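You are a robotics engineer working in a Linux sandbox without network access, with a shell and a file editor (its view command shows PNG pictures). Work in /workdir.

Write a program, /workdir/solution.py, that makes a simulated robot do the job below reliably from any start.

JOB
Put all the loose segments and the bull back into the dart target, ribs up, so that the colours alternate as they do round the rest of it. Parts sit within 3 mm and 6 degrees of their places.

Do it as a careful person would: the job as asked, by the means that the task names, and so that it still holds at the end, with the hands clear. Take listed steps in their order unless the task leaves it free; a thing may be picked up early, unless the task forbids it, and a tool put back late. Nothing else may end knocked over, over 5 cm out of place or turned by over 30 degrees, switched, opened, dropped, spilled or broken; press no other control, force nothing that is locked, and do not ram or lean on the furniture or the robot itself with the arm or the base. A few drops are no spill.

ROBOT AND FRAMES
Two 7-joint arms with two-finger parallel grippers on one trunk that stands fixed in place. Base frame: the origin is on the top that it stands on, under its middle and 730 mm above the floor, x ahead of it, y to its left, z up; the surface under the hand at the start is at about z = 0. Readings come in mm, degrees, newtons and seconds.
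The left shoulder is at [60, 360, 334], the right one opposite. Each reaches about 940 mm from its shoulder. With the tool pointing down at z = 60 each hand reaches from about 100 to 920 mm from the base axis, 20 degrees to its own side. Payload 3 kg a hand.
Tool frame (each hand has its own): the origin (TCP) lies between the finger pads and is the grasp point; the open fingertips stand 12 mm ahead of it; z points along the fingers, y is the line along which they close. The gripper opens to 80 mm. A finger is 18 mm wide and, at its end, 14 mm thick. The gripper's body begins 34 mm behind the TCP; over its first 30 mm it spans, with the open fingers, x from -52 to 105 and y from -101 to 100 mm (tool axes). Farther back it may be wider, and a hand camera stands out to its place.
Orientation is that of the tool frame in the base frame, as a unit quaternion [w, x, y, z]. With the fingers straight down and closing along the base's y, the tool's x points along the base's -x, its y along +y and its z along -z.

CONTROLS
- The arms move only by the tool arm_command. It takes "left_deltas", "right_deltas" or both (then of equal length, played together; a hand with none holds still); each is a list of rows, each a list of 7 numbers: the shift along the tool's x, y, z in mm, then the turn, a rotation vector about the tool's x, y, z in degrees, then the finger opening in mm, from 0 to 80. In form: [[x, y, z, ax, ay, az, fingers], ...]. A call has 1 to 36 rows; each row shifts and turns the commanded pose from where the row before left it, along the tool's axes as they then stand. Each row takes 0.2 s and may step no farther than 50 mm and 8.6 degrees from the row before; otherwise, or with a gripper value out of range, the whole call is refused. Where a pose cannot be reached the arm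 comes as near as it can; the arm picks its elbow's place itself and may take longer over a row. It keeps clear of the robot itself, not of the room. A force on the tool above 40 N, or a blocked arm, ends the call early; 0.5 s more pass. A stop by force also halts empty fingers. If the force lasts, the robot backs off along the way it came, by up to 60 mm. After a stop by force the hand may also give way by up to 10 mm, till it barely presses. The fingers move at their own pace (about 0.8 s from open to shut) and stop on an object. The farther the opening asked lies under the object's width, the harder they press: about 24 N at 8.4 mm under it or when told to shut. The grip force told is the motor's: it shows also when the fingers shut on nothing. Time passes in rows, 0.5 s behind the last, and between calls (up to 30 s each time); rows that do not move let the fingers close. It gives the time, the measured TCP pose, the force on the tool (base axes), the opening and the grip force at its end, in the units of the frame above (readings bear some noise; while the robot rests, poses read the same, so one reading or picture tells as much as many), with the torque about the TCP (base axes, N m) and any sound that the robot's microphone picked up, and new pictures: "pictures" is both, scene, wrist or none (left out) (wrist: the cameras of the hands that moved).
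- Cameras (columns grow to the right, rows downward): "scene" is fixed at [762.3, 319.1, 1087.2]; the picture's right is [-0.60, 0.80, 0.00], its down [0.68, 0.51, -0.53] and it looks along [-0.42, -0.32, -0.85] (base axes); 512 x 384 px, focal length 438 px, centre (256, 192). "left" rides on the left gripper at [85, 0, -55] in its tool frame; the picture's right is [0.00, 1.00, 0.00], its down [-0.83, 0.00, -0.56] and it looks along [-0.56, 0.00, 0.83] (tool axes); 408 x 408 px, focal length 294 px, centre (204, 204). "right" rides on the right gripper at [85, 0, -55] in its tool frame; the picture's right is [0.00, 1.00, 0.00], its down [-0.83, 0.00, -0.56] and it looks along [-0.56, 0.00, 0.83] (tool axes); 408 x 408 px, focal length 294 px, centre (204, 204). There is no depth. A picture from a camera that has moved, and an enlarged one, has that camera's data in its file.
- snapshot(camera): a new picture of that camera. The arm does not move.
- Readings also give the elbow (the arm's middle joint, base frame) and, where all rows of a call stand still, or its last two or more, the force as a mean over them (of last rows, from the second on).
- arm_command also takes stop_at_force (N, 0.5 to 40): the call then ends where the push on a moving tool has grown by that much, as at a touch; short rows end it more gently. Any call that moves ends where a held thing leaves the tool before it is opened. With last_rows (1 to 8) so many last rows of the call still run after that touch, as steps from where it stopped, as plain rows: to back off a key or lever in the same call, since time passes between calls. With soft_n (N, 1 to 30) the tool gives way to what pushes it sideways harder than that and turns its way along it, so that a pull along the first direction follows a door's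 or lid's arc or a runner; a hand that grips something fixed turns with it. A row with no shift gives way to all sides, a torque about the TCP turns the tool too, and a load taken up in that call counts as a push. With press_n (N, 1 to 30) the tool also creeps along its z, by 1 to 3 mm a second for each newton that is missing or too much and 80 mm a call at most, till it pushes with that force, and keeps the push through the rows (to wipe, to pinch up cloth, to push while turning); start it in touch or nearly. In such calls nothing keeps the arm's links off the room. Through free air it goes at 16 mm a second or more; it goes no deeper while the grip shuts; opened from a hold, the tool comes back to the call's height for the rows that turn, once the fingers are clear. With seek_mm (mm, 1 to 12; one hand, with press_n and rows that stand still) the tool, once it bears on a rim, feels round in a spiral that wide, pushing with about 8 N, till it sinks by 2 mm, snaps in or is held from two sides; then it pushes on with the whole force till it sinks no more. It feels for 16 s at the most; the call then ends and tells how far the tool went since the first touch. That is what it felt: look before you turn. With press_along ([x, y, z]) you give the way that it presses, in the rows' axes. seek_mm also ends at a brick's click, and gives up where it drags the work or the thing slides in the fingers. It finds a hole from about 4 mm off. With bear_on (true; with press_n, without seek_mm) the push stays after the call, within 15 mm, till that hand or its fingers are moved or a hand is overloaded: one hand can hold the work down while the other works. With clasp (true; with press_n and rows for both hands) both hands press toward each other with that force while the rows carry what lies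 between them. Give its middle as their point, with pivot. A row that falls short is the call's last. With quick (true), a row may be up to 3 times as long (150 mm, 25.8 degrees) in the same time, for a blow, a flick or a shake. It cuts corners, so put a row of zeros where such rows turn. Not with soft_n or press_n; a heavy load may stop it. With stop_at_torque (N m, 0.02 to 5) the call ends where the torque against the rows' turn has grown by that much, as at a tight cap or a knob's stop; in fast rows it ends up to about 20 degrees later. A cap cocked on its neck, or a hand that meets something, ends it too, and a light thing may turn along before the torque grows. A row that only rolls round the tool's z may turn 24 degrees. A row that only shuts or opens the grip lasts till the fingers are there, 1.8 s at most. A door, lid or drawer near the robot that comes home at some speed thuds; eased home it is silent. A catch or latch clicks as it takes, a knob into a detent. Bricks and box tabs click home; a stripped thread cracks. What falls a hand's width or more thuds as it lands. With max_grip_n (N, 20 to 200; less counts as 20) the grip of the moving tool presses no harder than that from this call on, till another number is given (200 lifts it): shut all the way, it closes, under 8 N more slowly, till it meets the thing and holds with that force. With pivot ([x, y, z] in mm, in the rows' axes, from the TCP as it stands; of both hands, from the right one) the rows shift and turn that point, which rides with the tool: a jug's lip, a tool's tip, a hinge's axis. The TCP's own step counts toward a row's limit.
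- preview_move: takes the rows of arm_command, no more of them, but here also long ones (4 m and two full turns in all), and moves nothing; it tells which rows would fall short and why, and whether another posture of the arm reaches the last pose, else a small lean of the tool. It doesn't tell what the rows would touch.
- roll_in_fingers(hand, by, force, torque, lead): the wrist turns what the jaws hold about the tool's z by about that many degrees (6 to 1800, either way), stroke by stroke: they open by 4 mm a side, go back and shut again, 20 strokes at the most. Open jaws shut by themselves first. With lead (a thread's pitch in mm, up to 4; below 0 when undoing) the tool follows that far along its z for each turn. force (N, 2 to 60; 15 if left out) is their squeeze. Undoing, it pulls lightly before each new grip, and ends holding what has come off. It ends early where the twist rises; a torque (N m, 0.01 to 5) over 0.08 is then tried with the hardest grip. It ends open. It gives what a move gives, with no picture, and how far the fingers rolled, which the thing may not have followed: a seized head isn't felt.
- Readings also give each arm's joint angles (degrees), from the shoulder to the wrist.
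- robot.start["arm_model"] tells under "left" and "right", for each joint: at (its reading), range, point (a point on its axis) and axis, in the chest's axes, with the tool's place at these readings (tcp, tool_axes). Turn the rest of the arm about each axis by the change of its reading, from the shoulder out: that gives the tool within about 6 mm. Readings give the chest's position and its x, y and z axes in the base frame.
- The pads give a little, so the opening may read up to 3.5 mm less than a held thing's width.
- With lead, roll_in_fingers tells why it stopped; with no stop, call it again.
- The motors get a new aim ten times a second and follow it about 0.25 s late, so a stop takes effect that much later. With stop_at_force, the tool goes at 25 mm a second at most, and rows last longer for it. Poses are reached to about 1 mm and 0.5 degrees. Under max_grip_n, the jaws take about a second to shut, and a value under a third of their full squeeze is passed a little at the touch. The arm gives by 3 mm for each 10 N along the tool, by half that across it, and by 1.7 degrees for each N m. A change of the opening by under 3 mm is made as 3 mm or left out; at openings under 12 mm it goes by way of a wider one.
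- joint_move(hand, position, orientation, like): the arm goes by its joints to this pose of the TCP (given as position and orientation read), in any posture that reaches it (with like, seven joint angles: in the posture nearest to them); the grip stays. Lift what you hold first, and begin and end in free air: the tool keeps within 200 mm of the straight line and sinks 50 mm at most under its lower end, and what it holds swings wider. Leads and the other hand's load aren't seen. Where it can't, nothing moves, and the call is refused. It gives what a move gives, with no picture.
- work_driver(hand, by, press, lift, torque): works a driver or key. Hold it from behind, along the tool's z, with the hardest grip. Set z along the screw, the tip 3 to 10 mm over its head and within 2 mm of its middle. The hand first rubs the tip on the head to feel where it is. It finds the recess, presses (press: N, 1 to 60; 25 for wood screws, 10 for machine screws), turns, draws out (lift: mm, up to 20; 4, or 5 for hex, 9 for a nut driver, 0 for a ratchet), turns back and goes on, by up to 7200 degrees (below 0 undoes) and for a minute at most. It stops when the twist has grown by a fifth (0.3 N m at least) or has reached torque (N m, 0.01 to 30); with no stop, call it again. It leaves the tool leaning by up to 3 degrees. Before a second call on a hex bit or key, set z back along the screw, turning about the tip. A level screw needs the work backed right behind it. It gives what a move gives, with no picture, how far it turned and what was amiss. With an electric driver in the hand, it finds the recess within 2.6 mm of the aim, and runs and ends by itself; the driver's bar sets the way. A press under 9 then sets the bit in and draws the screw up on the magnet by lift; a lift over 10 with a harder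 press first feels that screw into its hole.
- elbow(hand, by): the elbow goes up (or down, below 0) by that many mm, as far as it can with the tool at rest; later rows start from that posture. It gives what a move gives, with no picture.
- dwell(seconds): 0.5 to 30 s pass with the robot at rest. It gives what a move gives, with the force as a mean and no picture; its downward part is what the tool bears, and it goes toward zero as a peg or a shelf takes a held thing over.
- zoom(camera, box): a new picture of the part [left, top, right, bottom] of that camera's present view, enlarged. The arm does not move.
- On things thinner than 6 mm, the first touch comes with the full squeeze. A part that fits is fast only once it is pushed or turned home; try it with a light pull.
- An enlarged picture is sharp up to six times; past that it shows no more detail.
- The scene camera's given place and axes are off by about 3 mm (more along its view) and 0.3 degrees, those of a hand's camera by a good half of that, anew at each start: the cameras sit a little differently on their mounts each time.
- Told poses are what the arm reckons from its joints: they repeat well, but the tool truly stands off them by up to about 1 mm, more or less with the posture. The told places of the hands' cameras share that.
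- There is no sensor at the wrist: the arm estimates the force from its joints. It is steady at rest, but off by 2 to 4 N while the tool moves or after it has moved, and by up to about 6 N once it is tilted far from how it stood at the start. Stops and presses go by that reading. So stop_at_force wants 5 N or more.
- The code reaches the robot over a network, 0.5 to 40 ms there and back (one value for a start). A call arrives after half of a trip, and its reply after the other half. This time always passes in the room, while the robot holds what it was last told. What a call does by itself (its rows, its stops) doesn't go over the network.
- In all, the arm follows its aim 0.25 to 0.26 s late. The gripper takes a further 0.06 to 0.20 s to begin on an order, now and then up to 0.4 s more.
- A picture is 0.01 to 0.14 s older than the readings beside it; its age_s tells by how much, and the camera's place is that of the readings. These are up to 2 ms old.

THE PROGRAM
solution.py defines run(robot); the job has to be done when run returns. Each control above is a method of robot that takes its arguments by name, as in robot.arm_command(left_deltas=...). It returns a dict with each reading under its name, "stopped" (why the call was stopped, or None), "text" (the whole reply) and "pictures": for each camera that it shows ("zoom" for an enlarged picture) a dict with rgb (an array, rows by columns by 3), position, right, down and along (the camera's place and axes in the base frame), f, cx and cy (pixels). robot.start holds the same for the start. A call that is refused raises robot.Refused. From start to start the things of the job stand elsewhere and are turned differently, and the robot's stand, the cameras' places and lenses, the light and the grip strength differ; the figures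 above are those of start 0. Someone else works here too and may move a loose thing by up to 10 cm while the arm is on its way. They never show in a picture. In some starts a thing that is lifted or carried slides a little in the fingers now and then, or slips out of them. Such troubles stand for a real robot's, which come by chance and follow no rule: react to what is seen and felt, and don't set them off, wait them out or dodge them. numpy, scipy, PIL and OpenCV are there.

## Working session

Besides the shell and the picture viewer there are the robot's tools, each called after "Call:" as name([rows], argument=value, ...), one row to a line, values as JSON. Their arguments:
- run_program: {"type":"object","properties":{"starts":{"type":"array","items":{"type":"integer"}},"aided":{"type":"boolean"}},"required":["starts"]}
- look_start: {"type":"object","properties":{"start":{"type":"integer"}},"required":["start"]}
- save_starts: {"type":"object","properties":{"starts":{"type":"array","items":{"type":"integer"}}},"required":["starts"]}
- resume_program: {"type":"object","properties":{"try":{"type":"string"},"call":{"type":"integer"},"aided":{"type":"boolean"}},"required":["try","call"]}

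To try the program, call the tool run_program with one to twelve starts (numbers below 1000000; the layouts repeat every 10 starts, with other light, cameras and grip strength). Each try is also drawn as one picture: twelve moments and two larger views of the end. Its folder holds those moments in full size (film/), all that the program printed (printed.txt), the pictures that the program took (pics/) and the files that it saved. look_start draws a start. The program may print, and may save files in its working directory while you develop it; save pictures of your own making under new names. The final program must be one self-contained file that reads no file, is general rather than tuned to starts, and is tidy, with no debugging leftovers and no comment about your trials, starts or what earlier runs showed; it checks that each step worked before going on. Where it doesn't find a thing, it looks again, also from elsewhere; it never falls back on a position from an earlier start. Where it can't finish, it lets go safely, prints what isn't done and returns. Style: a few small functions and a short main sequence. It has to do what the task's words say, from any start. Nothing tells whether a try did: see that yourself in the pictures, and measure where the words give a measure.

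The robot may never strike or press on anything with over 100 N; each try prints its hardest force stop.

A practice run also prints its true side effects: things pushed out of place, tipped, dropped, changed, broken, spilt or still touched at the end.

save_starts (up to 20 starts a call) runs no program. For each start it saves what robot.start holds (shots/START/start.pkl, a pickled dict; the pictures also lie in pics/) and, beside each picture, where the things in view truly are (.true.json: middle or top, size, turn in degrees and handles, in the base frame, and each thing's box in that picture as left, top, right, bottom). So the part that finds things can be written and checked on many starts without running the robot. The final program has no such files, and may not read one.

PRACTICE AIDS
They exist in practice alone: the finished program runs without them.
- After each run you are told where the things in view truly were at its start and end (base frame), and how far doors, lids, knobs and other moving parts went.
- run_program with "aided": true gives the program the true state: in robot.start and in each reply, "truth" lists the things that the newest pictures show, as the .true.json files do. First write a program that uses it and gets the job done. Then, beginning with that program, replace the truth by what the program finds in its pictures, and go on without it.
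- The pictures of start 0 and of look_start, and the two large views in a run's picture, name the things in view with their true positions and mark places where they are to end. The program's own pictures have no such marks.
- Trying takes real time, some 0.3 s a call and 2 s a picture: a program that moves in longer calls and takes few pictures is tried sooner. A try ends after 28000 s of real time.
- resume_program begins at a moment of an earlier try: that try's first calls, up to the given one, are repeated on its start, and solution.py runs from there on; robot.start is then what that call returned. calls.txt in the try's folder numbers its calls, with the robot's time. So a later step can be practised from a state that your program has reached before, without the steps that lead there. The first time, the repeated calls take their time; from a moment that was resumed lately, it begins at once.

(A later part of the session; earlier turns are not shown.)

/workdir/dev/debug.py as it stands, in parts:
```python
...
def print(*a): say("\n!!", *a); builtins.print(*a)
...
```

Call:
run_program(starts=[70,71,72,73,74,75,76,77,78,79], aided=false)

```text
start 70: the program ran to its end; ended at 1132 s after 713 calls; force stops 0; side effects: none; picture: runs/033_start70/film.png
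truly, at the start (base frame, mm): narrow segment middle [393.0, 293.0, 13.0], turned -33.0 degrees; short ring segment middle [527.0, -621.0, 13.0], turned 63.0 degrees; wide segment middle [138.0, 152.0, 13.0], turned 94.0 degrees; long ring segment middle [309.0, 91.0, 13.0], turned 7.0 degrees; narrow segment middle [373.0, -590.0, 13.0], turned 116.0 degrees; short ring segment middle [146.0, -476.0, 13.0], turned 172.0 degrees; wide segment middle [515.0, -446.0, 13.0], turned -132.0 degrees; long ring segment middle [239.0, -439.0, 13.0], turned -22.0 degrees; narrow segment middle [531.0, 67.0, 13.0], turned 116.0 degrees; short ring segment middle [433.0, 195.0, 13.0], turned -78.0 degrees; wide segment middle [320.0, -684.0, 13.0], turned -115.0 degrees; long ring segment middle [405.0, -503.0, 13.0], turned 34.0 degrees; narrow segment middle [232.0, 299.0, 13.0], turned -44.0 degrees; short ring segment middle [240.0, 117.0, 13.0], turned 70.0 degrees; wide segment middle [191.0, -670.0, 13.0], turned -159.0 degrees; long ring segment middle [516.0, 135.0, 13.0], turned -174.0 degrees
truly, at the end (base frame, mm): narrow segment middle [342.0, -161.0, 21.0], turned 63.0 degrees; short ring segment middle [298.0, -138.0, 21.0], turned 63.0 degrees; wide segment middle [251.0, -213.0, 21.0], turned 99.0 degrees; long ring segment middle [216.0, -220.0, 21.0], turned 98.0 degrees; narrow segment middle [336.0, -180.0, 21.0], turned 81.0 degrees; short ring segment middle [298.0, -242.0, 21.0], turned 118.0 degrees; wide segment middle [251.0, -166.0, 21.0], turned 81.0 degrees; long ring segment middle [233.0, -275.0, 21.0], turned 117.0 degrees; narrow segment middle [336.0, -201.0, 21.0], turned 99.0 degrees; short ring segment middle [287.0, -208.0,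 21.0], turned 99.0 degrees; wide segment middle [266.0, -121.0, 21.0], turned 63.0 degrees; long ring segment middle [233.0, -105.0, 21.0], turned 63.0 degrees; narrow segment middle [342.0, -220.0, 21.0], turned 117.0 degrees; short ring segment middle [287.0, -173.0, 21.0], turned 81.0 degrees; wide segment middle [266.0, -259.0, 21.0], turned 117.0 degrees; long ring segment middle [214.0, -161.0, 21.0], turned 80.0 degrees
green short ring segment at 433, 196: the part slipped out

start 71: the program ran to its end; ended at 1061 s after 644 calls; force stops 0; side effects: none; picture: runs/033_start71/film.png
truly, at the start (base frame, mm): narrow segment middle [339.0, 291.0, 13.0], turned -95.0 degrees; short ring segment middle [496.0, -574.0, 13.0], turned -92.0 degrees; wide segment middle [22.0, 111.0, 13.0], turned -169.0 degrees; long ring segment middle [288.0, 127.0, 13.0], turned -20.0 degrees; narrow segment middle [278.0, -505.0, 13.0], turned 83.0 degrees; short ring segment middle [257.0, -449.0, 13.0], turned 178.0 degrees; wide segment middle [433.0, -430.0, 13.0], turned -103.0 degrees; long ring segment middle [94.0, -483.0, 13.0], turned -32.0 degrees; narrow segment middle [375.0, 144.0, 13.0], turned -85.0 degrees; short ring segment middle [202.0, 250.0, 13.0], turned -101.0 degrees; wide segment middle [318.0, -578.0, 13.0], turned -70.0 degrees; long ring segment middle [329.0, -434.0, 13.0], turned -54.0 degrees; narrow segment middle [57.0, 197.0, 13.0], turned -69.0 degrees; short ring segment middle [172.0, 184.0, 13.0], turned 46.0 degrees; wide segment middle [113.0, -563.0, 13.0], turned 76.0 degrees; long ring segment middle [465.0, 200.0, 13.0], turned -38.0 degrees
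truly, at the end (base frame, mm): narrow segment middle [292.0, -111.0, 21.0], turned 63.0 degrees; short ring segment middle [248.0, -88.0, 21.0], turned 63.0 degrees; wide segment middle [201.0, -164.0, 21.0], turned 99.0 degrees; long ring segment middle [181.0, -55.0, 21.0], turned 63.0 degrees; narrow segment middle [292.0, -169.0, 21.0], turned 117.0 degrees; short ring segment middle [248.0, -192.0, 21.0], turned 118.0 degrees; wide segment middle [201.0, -117.0, 21.0], turned 81.0 degrees; long ring segment middle [183.0, -225.0, 21.0], turned 117.0 degrees; narrow segment middle [287.0, -150.0, 21.0], turned 99.0 degrees; short ring segment middle [237.0, -158.0, 21.0], turned 99.0 degrees; wide segment middle [215.0, -72.0, 21.0], turned 63.0 degrees; long ring segment middle [165.0, -170.0, 21.0], turned 99.0 degrees; narrow segment middle [286.0, -130.0, 21.0], turned 81.0 degrees; short ring segment middle [237.0, -122.0, 21.0], turned 81.0 degrees; wide segment middle [216.0, -208.0, 21.0], turned 117.0 degrees; long ring segment middle [165.0, -111.0, 21.0], turned 81.0 degrees

start 72: the program ran to its end; ended at 1084 s after 666 calls; force stops 0; side effects: none; picture: runs/033_start72/film.png
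truly, at the start (base frame, mm): narrow segment middle [241.0, 186.0, 13.0], turned 95.0 degrees; short ring segment middle [469.0, -639.0, 13.0], turned -28.0 degrees; wide segment middle [114.0, 153.0, 13.0], turned -159.0 degrees; long ring segment middle [309.0, 87.0, 13.0], turned 25.0 degrees; narrow segment middle [345.0, -554.0, 13.0], turned -86.0 degrees; short ring segment middle [251.0, -440.0, 13.0], turned -34.0 degrees; wide segment middle [530.0, -461.0, 13.0], turned -154.0 degrees; long ring segment middle [223.0, -519.0, 13.0], turned -5.0 degrees; narrow segment middle [551.0, 97.0, 13.0], turned -142.0 degrees; short ring segment middle [396.0, 211.0, 13.0], turned -73.0 degrees; wide segment middle [326.0, -640.0, 13.0], turned -46.0 degrees; long ring segment middle [387.0, -471.0, 13.0], turned 24.0 degrees; narrow segment middle [219.0, 304.0, 13.0], turned -68.0 degrees; short ring segment middle [107.0, 40.0, 13.0], turned 178.0 degrees; wide segment middle [186.0, -655.0, 13.0], turned -126.0 degrees; long ring segment middle [458.0, 59.0, 13.0], turned -8.0 degrees
truly, at the end (base frame, mm): narrow segment middle [342.0, -160.0, 21.0], turned 63.0 degrees; short ring segment middle [298.0, -138.0, 21.0], turned 62.0 degrees; wide segment middle [251.0, -213.0, 21.0], turned 99.0 degrees; long ring segment middle [215.0, -219.0, 21.0], turned 100.0 degrees; narrow segment middle [336.0, -180.0, 21.0], turned 81.0 degrees; short ring segment middle [298.0, -242.0, 21.0], turned 117.0 degrees; wide segment middle [251.0, -166.0, 21.0], turned 81.0 degrees; long ring segment middle [233.0, -275.0, 21.0], turned 117.0 degrees; narrow segment middle [336.0, -200.0, 21.0], turned 99.0 degrees; short ring segment middle [287.0, -208.0,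 21.0], turned 99.0 degrees; wide segment middle [265.0, -122.0, 21.0], turned 63.0 degrees; long ring segment middle [233.0, -105.0, 21.0], turned 61.0 degrees; narrow segment middle [342.0, -219.0, 21.0], turned 117.0 degrees; short ring segment middle [287.0, -172.0, 21.0], turned 80.0 degrees; wide segment middle [266.0, -259.0, 21.0], turned 117.0 degrees; long ring segment middle [215.0, -161.0, 21.0], turned 80.0 degrees

start 73: the program ran to its end; ended at 1028 s after 622 calls; force stops 0; side effects: none; picture: runs/033_start73/film.png
truly, at the start (base frame, mm): narrow segment middle [192.0, 190.0, 13.0], turned -82.0 degrees; short ring segment middle [452.0, -508.0, 13.0], turned -172.0 degrees; wide segment middle [74.0, 155.0, 13.0], turned -177.0 degrees; long ring segment middle [290.0, 141.0, 13.0], turned -4.0 degrees; narrow segment middle [296.0, -516.0, 13.0], turned -165.0 degrees; short ring segment middle [202.0, -412.0, 13.0], turned -90.0 degrees; wide segment middle [400.0, -446.0, 13.0], turned -78.0 degrees; long ring segment middle [204.0, -514.0, 13.0], turned -9.0 degrees; narrow segment middle [398.0, 132.0, 13.0], turned -81.0 degrees; short ring segment middle [284.0, 220.0, 13.0], turned -109.0 degrees; wide segment middle [284.0, -624.0, 13.0], turned 38.0 degrees; long ring segment middle [274.0, -394.0, 13.0], turned 46.0 degrees; narrow segment middle [261.0, 316.0, 13.0], turned -55.0 degrees; short ring segment middle [168.0, 91.0, 13.0], turned 113.0 degrees; wide segment middle [194.0, -628.0, 13.0], turned 58.0 degrees; long ring segment middle [348.0, 209.0, 13.0], turned 14.0 degrees
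truly, at the end (base frame, mm): narrow segment middle [292.0, -111.0, 21.0], turned 63.0 degrees; short ring segment middle [248.0, -88.0, 21.0], turned 63.0 degrees; wide segment middle [201.0, -164.0, 21.0], turned 99.0 degrees; long ring segment middle [183.0, -55.0, 21.0], turned 63.0 degrees; narrow segment middle [286.0, -130.0, 21.0], turned 81.0 degrees; short ring segment middle [248.0, -192.0, 21.0], turned 117.0 degrees; wide segment middle [201.0, -116.0, 21.0], turned 81.0 degrees; long ring segment middle [183.0, -225.0, 21.0], turned 117.0 degrees; narrow segment middle [286.0, -150.0, 21.0], turned 99.0 degrees; short ring segment middle [237.0, -158.0, 21.0], turned 99.0 degrees; wide segment middle [216.0, -72.0, 21.0], turned 63.0 degrees; long ring segment middle [165.0, -169.0, 21.0], turned 98.0 degrees; narrow segment middle [293.0, -169.0, 21.0], turned 117.0 degrees; short ring segment middle [237.0, -122.0, 21.0], turned 81.0 degrees; wide segment middle [216.0, -208.0, 21.0], turned 117.0 degrees; long ring segment middle [164.0, -110.0, 21.0], turned 80.0 degrees

start 74: the program ran to its end; ended at 1058 s after 643 calls; force stops 0; side effects: none; picture: runs/033_start74/film.png
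truly, at the start (base frame, mm): narrow segment middle [415.0, 265.0, 13.0], turned -103.0 degrees; short ring segment middle [544.0, -658.0, 13.0], turned -40.0 degrees; wide segment middle [116.0, 31.0, 13.0], turned -45.0 degrees; long ring segment middle [338.0, 85.0, 13.0], turned -11.0 degrees; narrow segment middle [369.0, -549.0, 13.0], turned 60.0 degrees; short ring segment middle [310.0, -438.0, 13.0], turned -176.0 degrees; wide segment middle [467.0, -544.0, 13.0], turned -119.0 degrees; long ring segment middle [276.0, -570.0, 13.0], turned -18.0 degrees; narrow segment middle [434.0, 73.0, 13.0], turned -99.0 degrees; short ring segment middle [261.0, 134.0, 13.0], turned 103.0 degrees; wide segment middle [323.0, -657.0, 13.0], turned -92.0 degrees; long ring segment middle [200.0, -415.0, 13.0], turned -9.0 degrees; narrow segment middle [104.0, 218.0, 13.0], turned -90.0 degrees; short ring segment middle [189.0, -12.0, 13.0], turned 40.0 degrees; wide segment middle [82.0, -546.0, 13.0], turned -55.0 degrees; long ring segment middle [486.0, 166.0, 13.0], turned 36.0 degrees
truly, at the end (base frame, mm): narrow segment middle [343.0, -160.0, 21.0], turned 63.0 degrees; short ring segment middle [298.0, -138.0, 21.0], turned 63.0 degrees; wide segment middle [251.0, -214.0, 21.0], turned 99.0 degrees; long ring segment middle [232.0, -104.0, 21.0], turned 63.0 degrees; narrow segment middle [336.0, -180.0, 21.0], turned 81.0 degrees; short ring segment middle [287.0, -172.0, 21.0], turned 81.0 degrees; wide segment middle [251.0, -167.0, 21.0], turned 81.0 degrees; long ring segment middle [233.0, -275.0, 21.0], turned 117.0 degrees; narrow segment middle [336.0, -200.0, 21.0], turned 99.0 degrees; short ring segment middle [287.0, -208.0, 21.0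], turned 99.0 degrees; wide segment middle [266.0, -121.0, 21.0], turned 63.0 degrees; long ring segment middle [215.0, -220.0, 21.0], turned 99.0 degrees; narrow segment middle [343.0, -220.0, 21.0], turned 117.0 degrees; short ring segment middle [298.0, -242.0, 21.0], turned 117.0 degrees; wide segment middle [266.0, -259.0, 21.0], turned 117.0 degrees; long ring segment middle [215.0, -161.0, 21.0], turned 82.0 degrees

start 75: the program ran to its end; ended at 1276 s after 743 calls; force stops 0; side effects: none; picture: runs/033_start75/film.png
truly, at the start (base frame, mm): narrow segment middle [267.0, 609.0, 13.0], turned -85.0 degrees; short ring segment middle [462.0, -187.0, 13.0], turned 22.0 degrees; wide segment middle [162.0, 512.0, 13.0], turned 148.0 degrees; long ring segment middle [185.0, 388.0, 13.0], turned -5.0 degrees; narrow segment middle [340.0, -216.0, 13.0], turned -110.0 degrees; short ring segment middle [120.0, 10.0, 13.0], turned -67.0 degrees; wide segment middle [480.0, -79.0, 13.0], turned -26.0 degrees; long ring segment middle [210.0, -166.0, 13.0], turned 1.0 degrees; narrow segment middle [466.0, 478.0, 13.0], turned 178.0 degrees; short ring segment middle [282.0, 475.0, 13.0], turned -83.0 degrees; wide segment middle [180.0, -297.0, 13.0], turned -83.0 degrees; long ring segment middle [297.0, -92.0, 13.0], turned 18.0 degrees; narrow segment middle [107.0, 627.0, 13.0], turned -55.0 degrees; short ring segment middle [256.0, 404.0, 13.0], turned 105.0 degrees; wide segment middle [-22.0, -215.0, 13.0], turned -58.0 degrees; long ring segment middle [413.0, 541.0, 13.0], turned 98.0 degrees
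truly, at the end (base frame, mm): narrow segment middle [293.0, 189.0, 21.0], turned 63.0 degrees; short ring segment middle [248.0, 212.0, 21.0], turned 62.0 degrees; wide segment middle [201.0, 137.0, 21.0], turned 99.0 degrees; long ring segment middle [184.0, 245.0, 21.0], turned 63.0 degrees; narrow segment middle [292.0, 131.0, 21.0], turned 117.0 degrees; short ring segment middle [237.0, 178.0, 21.0], turned 82.0 degrees; wide segment middle [216.0, 92.0, 21.0], turned 117.0 degrees; long ring segment middle [164.0, 190.0, 21.0], turned 82.0 degrees; narrow segment middle [287.0, 150.0, 21.0], turned 99.0 degrees; short ring segment middle [237.0, 142.0, 21.0], turned 99.0 degrees; wide segment middle [215.0, 228.0, 21.0], turned 63.0 degrees; long ring segment middle [165.0, 130.0, 21.0], turned 99.0 degrees; narrow segment middle [287.0, 170.0, 21.0], turned 81.0 degrees; short ring segment middle [248.0, 107.0, 21.0], turned 117.0 degrees; wide segment middle [201.0, 184.0, 21.0], turned 81.0 degrees; long ring segment middle [183.0, 76.0, 21.0], turned 117.0 degrees
red short ring segment at 256, 403: the part slipped out
yellow wide segment at 461, -185: the part slipped out

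start 76: the program ran to its end; ended at 1268 s after 770 calls; force stops 0; side effects: none; picture: runs/033_start76/film.png
truly, at the start (base frame, mm): narrow segment middle [414.0, 298.0, 13.0], turned -109.0 degrees; short ring segment middle [490.0, -569.0, 13.0], turned -12.0 degrees; wide segment middle [168.0, 164.0, 13.0], turned 23.0 degrees; long ring segment middle [332.0, 94.0, 13.0], turned -8.0 degrees; narrow segment middle [334.0, -545.0, 13.0], turned -45.0 degrees; short ring segment middle [177.0, -340.0, 13.0], turned 75.0 degrees; wide segment middle [485.0, -480.0, 13.0], turned -67.0 degrees; long ring segment middle [230.0, -544.0, 13.0], turned 5.0 degrees; narrow segment middle [510.0, 93.0, 13.0], turned -93.0 degrees; short ring segment middle [260.0, 99.0, 13.0], turned 150.0 degrees; wide segment middle [333.0, -632.0, 13.0], turned -76.0 degrees; long ring segment middle [279.0, -464.0, 13.0], turned 3.0 degrees; narrow segment middle [204.0, 298.0, 13.0], turned -105.0 degrees; short ring segment middle [121.0, 71.0, 13.0], turned 17.0 degrees; wide segment middle [121.0, -524.0, 13.0], turned 52.0 degrees; long ring segment middle [477.0, 198.0, 13.0], turned -36.0 degrees
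truly, at the end (base frame, mm): narrow segment middle [343.0, -160.0, 21.0], turned 63.0 degrees; short ring segment middle [298.0, -138.0, 21.0], turned 64.0 degrees; wide segment middle [251.0, -214.0, 21.0], turned 99.0 degrees; long ring segment middle [234.0, -105.0, 21.0], turned 63.0 degrees; narrow segment middle [336.0, -180.0, 21.0], turned 81.0 degrees; short ring segment middle [298.0, -242.0, 21.0], turned 117.0 degrees; wide segment middle [251.0, -167.0, 21.0], turned 81.0 degrees; long ring segment middle [233.0, -275.0, 21.0], turned 117.0 degrees; narrow segment middle [336.0, -200.0, 21.0], turned 99.0 degrees; short ring segment middle [287.0, -208.0, 21.0], turned 99.0 degrees; wide segment middle [266.0, -122.0, 21.0], turned 62.0 degrees; long ring segment middle [215.0, -220.0, 21.0], turned 98.0 degrees; narrow segment middle [342.0, -220.0, 21.0], turned 117.0 degrees; short ring segment middle [287.0, -173.0, 21.0], turned 81.0 degrees; wide segment middle [265.0, -259.0, 21.0], turned 117.0 degrees; long ring segment middle [216.0, -161.0, 21.0], turned 81.0 degrees
yellow narrow segment at 425, 294: the fingers don't hold the part

start 77: the program ran to its end; ended at 1310 s after 779 calls; force stops 0; side effects: none; picture: runs/033_start77/film.png
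truly, at the start (base frame, mm): narrow segment middle [361.0, 248.0, 13.0], turned -95.0 degrees; short ring segment middle [540.0, -551.0, 13.0], turned 30.0 degrees; wide segment middle [61.0, 221.0, 13.0], turned -133.0 degrees; long ring segment middle [253.0, 53.0, 13.0], turned 29.0 degrees; narrow segment middle [327.0, -575.0, 13.0], turned 62.0 degrees; short ring segment middle [128.0, -485.0, 13.0], turned -128.0 degrees; wide segment middle [495.0, -429.0, 13.0], turned -68.0 degrees; long ring segment middle [182.0, -583.0, 13.0], turned -26.0 degrees; narrow segment middle [444.0, 83.0, 13.0], turned -104.0 degrees; short ring segment middle [248.0, 166.0, 13.0], turned -76.0 degrees; wide segment middle [289.0, -668.0, 13.0], turned -42.0 degrees; long ring segment middle [385.0, -461.0, 13.0], turned 21.0 degrees; narrow segment middle [46.0, 116.0, 13.0], turned -84.0 degrees; short ring segment middle [98.0, 43.0, 13.0], turned 63.0 degrees; wide segment middle [179.0, -670.0, 13.0], turned 128.0 degrees; long ring segment middle [473.0, 156.0, 13.0], turned -11.0 degrees
truly, at the end (base frame, mm): narrow segment middle [292.0, -161.0, 21.0], turned 63.0 degrees; short ring segment middle [248.0, -138.0, 21.0], turned 63.0 degrees; wide segment middle [202.0, -214.0, 21.0], turned 99.0 degrees; long ring segment middle [166.0, -220.0, 21.0], turned 99.0 degrees; narrow segment middle [286.0, -180.0, 21.0], turned 81.0 degrees; short ring segment middle [248.0, -243.0, 21.0], turned 117.0 degrees; wide segment middle [201.0, -166.0, 21.0], turned 81.0 degrees; long ring segment middle [183.0, -275.0, 21.0], turned 117.0 degrees; narrow segment middle [286.0, -200.0, 21.0], turned 99.0 degrees; short ring segment middle [237.0, -208.0, 21.0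], turned 99.0 degrees; wide segment middle [216.0, -122.0, 21.0], turned 63.0 degrees; long ring segment middle [184.0, -105.0, 21.0], turned 63.0 degrees; narrow segment middle [292.0, -220.0, 21.0], turned 117.0 degrees; short ring segment middle [238.0, -172.0, 21.0], turned 81.0 degrees; wide segment middle [216.0, -258.0, 21.0], turned 116.0 degrees; long ring segment middle [166.0, -161.0, 21.0], turned 81.0 degrees
yellow narrow segment at 456, 79: the part slipped out

start 78: the program ran to its end; ended at 1143 s after 692 calls; force stops 0; side effects: none; picture: runs/033_start78/film.png
truly, at the start (base frame, mm): narrow segment middle [246.0, 267.0, 13.0], turned -92.0 degrees; short ring segment middle [434.0, -577.0, 13.0], turned -100.0 degrees; wide segment middle [98.0, 238.0, 13.0], turned -66.0 degrees; long ring segment middle [287.0, 207.0, 13.0], turned -23.0 degrees; narrow segment middle [308.0, -424.0, 13.0], turned 81.0 degrees; short ring segment middle [178.0, -285.0, 13.0], turned -35.0 degrees; wide segment middle [466.0, -383.0, 13.0], turned 47.0 degrees; long ring segment middle [145.0, -445.0, 13.0], turned -8.0 degrees; narrow segment middle [413.0, 203.0, 13.0], turned -144.0 degrees; short ring segment middle [414.0, 286.0, 13.0], turned -82.0 degrees; wide segment middle [366.0, -545.0, 13.0], turned 9.0 degrees; long ring segment middle [238.0, -353.0, 13.0], turned 40.0 degrees; narrow segment middle [275.0, 405.0, 13.0], turned -105.0 degrees; short ring segment middle [99.0, 56.0, 13.0], turned 79.0 degrees; wide segment middle [185.0, -542.0, 13.0], turned 140.0 degrees; long ring segment middle [499.0, 266.0, 13.0], turned -28.0 degrees
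truly, at the end (base frame, mm): narrow segment middle [336.0, -100.0, 21.0], turned 99.0 degrees; short ring segment middle [298.0, -38.0, 21.0], turned 63.0 degrees; wide segment middle [251.0, -114.0, 21.0], turned 99.0 degrees; long ring segment middle [233.0, -5.0, 21.0], turned 64.0 degrees; narrow segment middle [343.0, -120.0, 21.0], turned 117.0 degrees; short ring segment middle [287.0, -72.0, 21.0], turned 80.0 degrees; wide segment middle [252.0, -66.0, 21.0], turned 81.0 degrees; long ring segment middle [215.0, -61.0, 21.0], turned 81.0 degrees; narrow segment middle [343.0, -61.0, 21.0], turned 63.0 degrees; short ring segment middle [287.0, -108.0, 21.0], turned 99.0 degrees; wide segment middle [266.0, -22.0, 21.0], turned 63.0 degrees; long ring segment middle [215.0, -119.0, 21.0], turned 99.0 degrees; narrow segment middle [336.0, -80.0, 21.0], turned 81.0 degrees; short ring segment middle [298.0, -142.0, 21.0], turned 116.0 degrees; wide segment middle [266.0, -159.0, 21.0], turned 117.0 degrees; long ring segment middle [233.0, -175.0, 21.0], turned 117.0 degrees
red long ring segment at 500, 267: the part slipped out

start 79: the program ran to its end; ended at 1277 s after 803 calls; force stops 0; side effects: none; picture: runs/033_start79/film.png
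truly, at the start (base frame, mm): narrow segment middle [236.0, 143.0, 13.0], turned -77.0 degrees; short ring segment middle [634.0, -577.0, 13.0], turned -17.0 degrees; wide segment middle [145.0, 17.0, 13.0], turned 44.0 degrees; long ring segment middle [389.0, 93.0, 13.0], turned 20.0 degrees; narrow segment middle [379.0, -533.0, 13.0], turned 86.0 degrees; short ring segment middle [245.0, -474.0, 13.0], turned -78.0 degrees; wide segment middle [519.0, -445.0, 13.0], turned -166.0 degrees; long ring segment middle [206.0, -575.0, 13.0], turned 46.0 degrees; narrow segment middle [540.0, 45.0, 13.0], turned -33.0 degrees; short ring segment middle [332.0, 181.0, 13.0], turned -87.0 degrees; wide segment middle [287.0, -622.0, 13.0], turned -74.0 degrees; long ring segment middle [365.0, -458.0, 13.0], turned 19.0 degrees; narrow segment middle [231.0, 297.0, 13.0], turned 51.0 degrees; short ring segment middle [283.0, 52.0, 13.0], turned 87.0 degrees; wide segment middle [53.0, -600.0, 13.0], turned 130.0 degrees; long ring segment middle [454.0, 185.0, 13.0], turned -20.0 degrees
truly, at the end (base frame, mm): narrow segment middle [336.0, -200.0, 21.0], turned 99.0 degrees; short ring segment middle [298.0, -138.0, 21.0], turned 63.0 degrees; wide segment middle [251.0, -214.0, 21.0], turned 99.0 degrees; long ring segment middle [233.0, -105.0, 21.0], turned 62.0 degrees; narrow segment middle [336.0, -180.0, 21.0], turned 81.0 degrees; short ring segment middle [298.0, -242.0, 21.0], turned 117.0 degrees; wide segment middle [251.0, -166.0, 21.0], turned 81.0 degrees; long ring segment middle [234.0, -275.0, 21.0], turned 117.0 degrees; narrow segment middle [342.0, -161.0, 21.0], turned 63.0 degrees; short ring segment middle [287.0, -208.0, 21.0],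 turned 99.0 degrees; wide segment middle [265.0, -122.0, 21.0], turned 63.0 degrees; long ring segment middle [216.0, -220.0, 21.0], turned 99.0 degrees; narrow segment middle [343.0, -219.0, 21.0], turned 117.0 degrees; short ring segment middle [287.0, -172.0, 21.0], turned 82.0 degrees; wide segment middle [266.0, -259.0, 21.0], turned 117.0 degrees; long ring segment middle [215.0, -161.0, 21.0], turned 81.0 degrees
```

```bash
cd /workdir; ls runs/033_start70 runs/033_start70/film; ls runs/033_start70/pics | tail -4; ls runs/033_start70/pics | wc -l; python -c "
from PIL import Image
print(Image.open('runs/033_start70/film.png').size)"; cat runs/033*/printed.txt
```

```text
runs/033_start70:
calls.txt
film
film.png
pics
printed.txt
solution.py

runs/033_start70/film:
00_0s.png
01_30s.png
02_78s.png
03_115s.png
04_170s.png
05_267s.png
06_375s.png
07_579s.png
08_681s.png
09_797s.png
10_987s.png
11_1132s.png
752_left.json
752_left.png
770_right.json
770_right.png
204
(1280, 1000)
green short ring segment at 433, 196: the part slipped out
red short ring segment at 256, 403: the part slipped out
yellow wide segment at 461, -185: the part slipped out
yellow narrow segment at 425, 294: the fingers don't hold the part
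yellow narrow segment at 456, 79: the part slipped out
red long ring segment at 500, 267: the part slipped out
```

View /workdir/runs/033_start75/film.png

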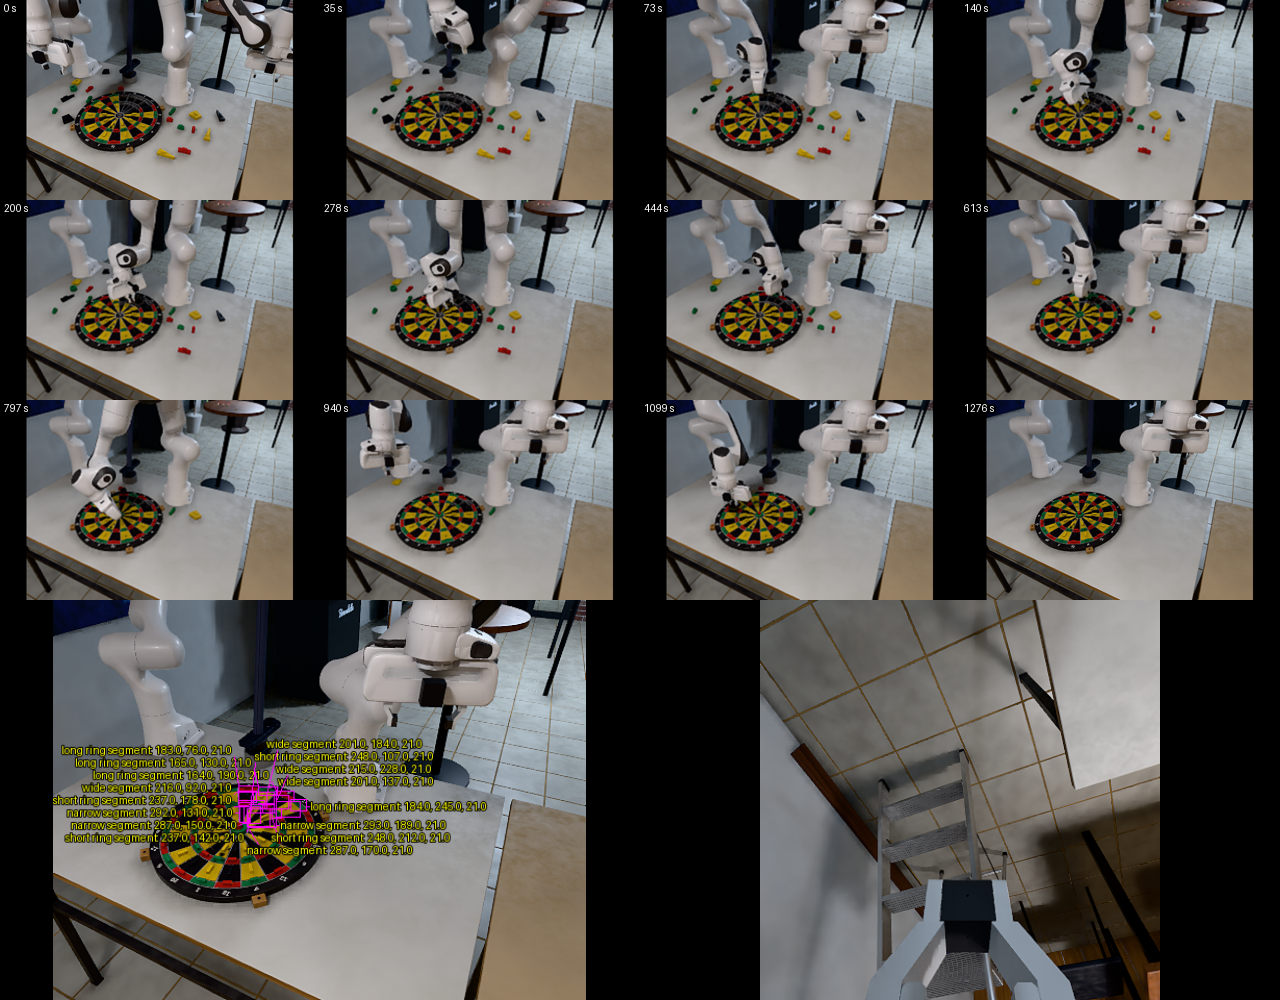

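```bash
cd /workdir; cat > dev/lasts.py <<'EOF'
import sys,glob,cv2,numpy as np
ims=[]
for d in sorted(glob.glob(f'runs/{sys.argv[1]}_*')):
    f=max(glob.glob(d+'/pics/*.png'),key=lambda f:int(f.split('/')[-1].split('_')[0]))
    im=cv2.resize(cv2.imread(f),(380,380),interpolation=cv2.INTER_AREA).astype(float)
    im=np.clip(im*190/np.percentile(im,85),0,255).astype(np.uint8)
    cv2.putText(im,d.split('_')[-1],(2,14),0,.5,(255,0,255),2); ims.append(im)
while len(ims)%4: ims.append(ims[0]*0)
cv2.imwrite('pics/a.png',np.vstack([np.hstack(ims[i:i+4]) for i in range(0,len(ims),4)]))
EOF
python dev/lasts.py 033
```

```text
(no output)
```

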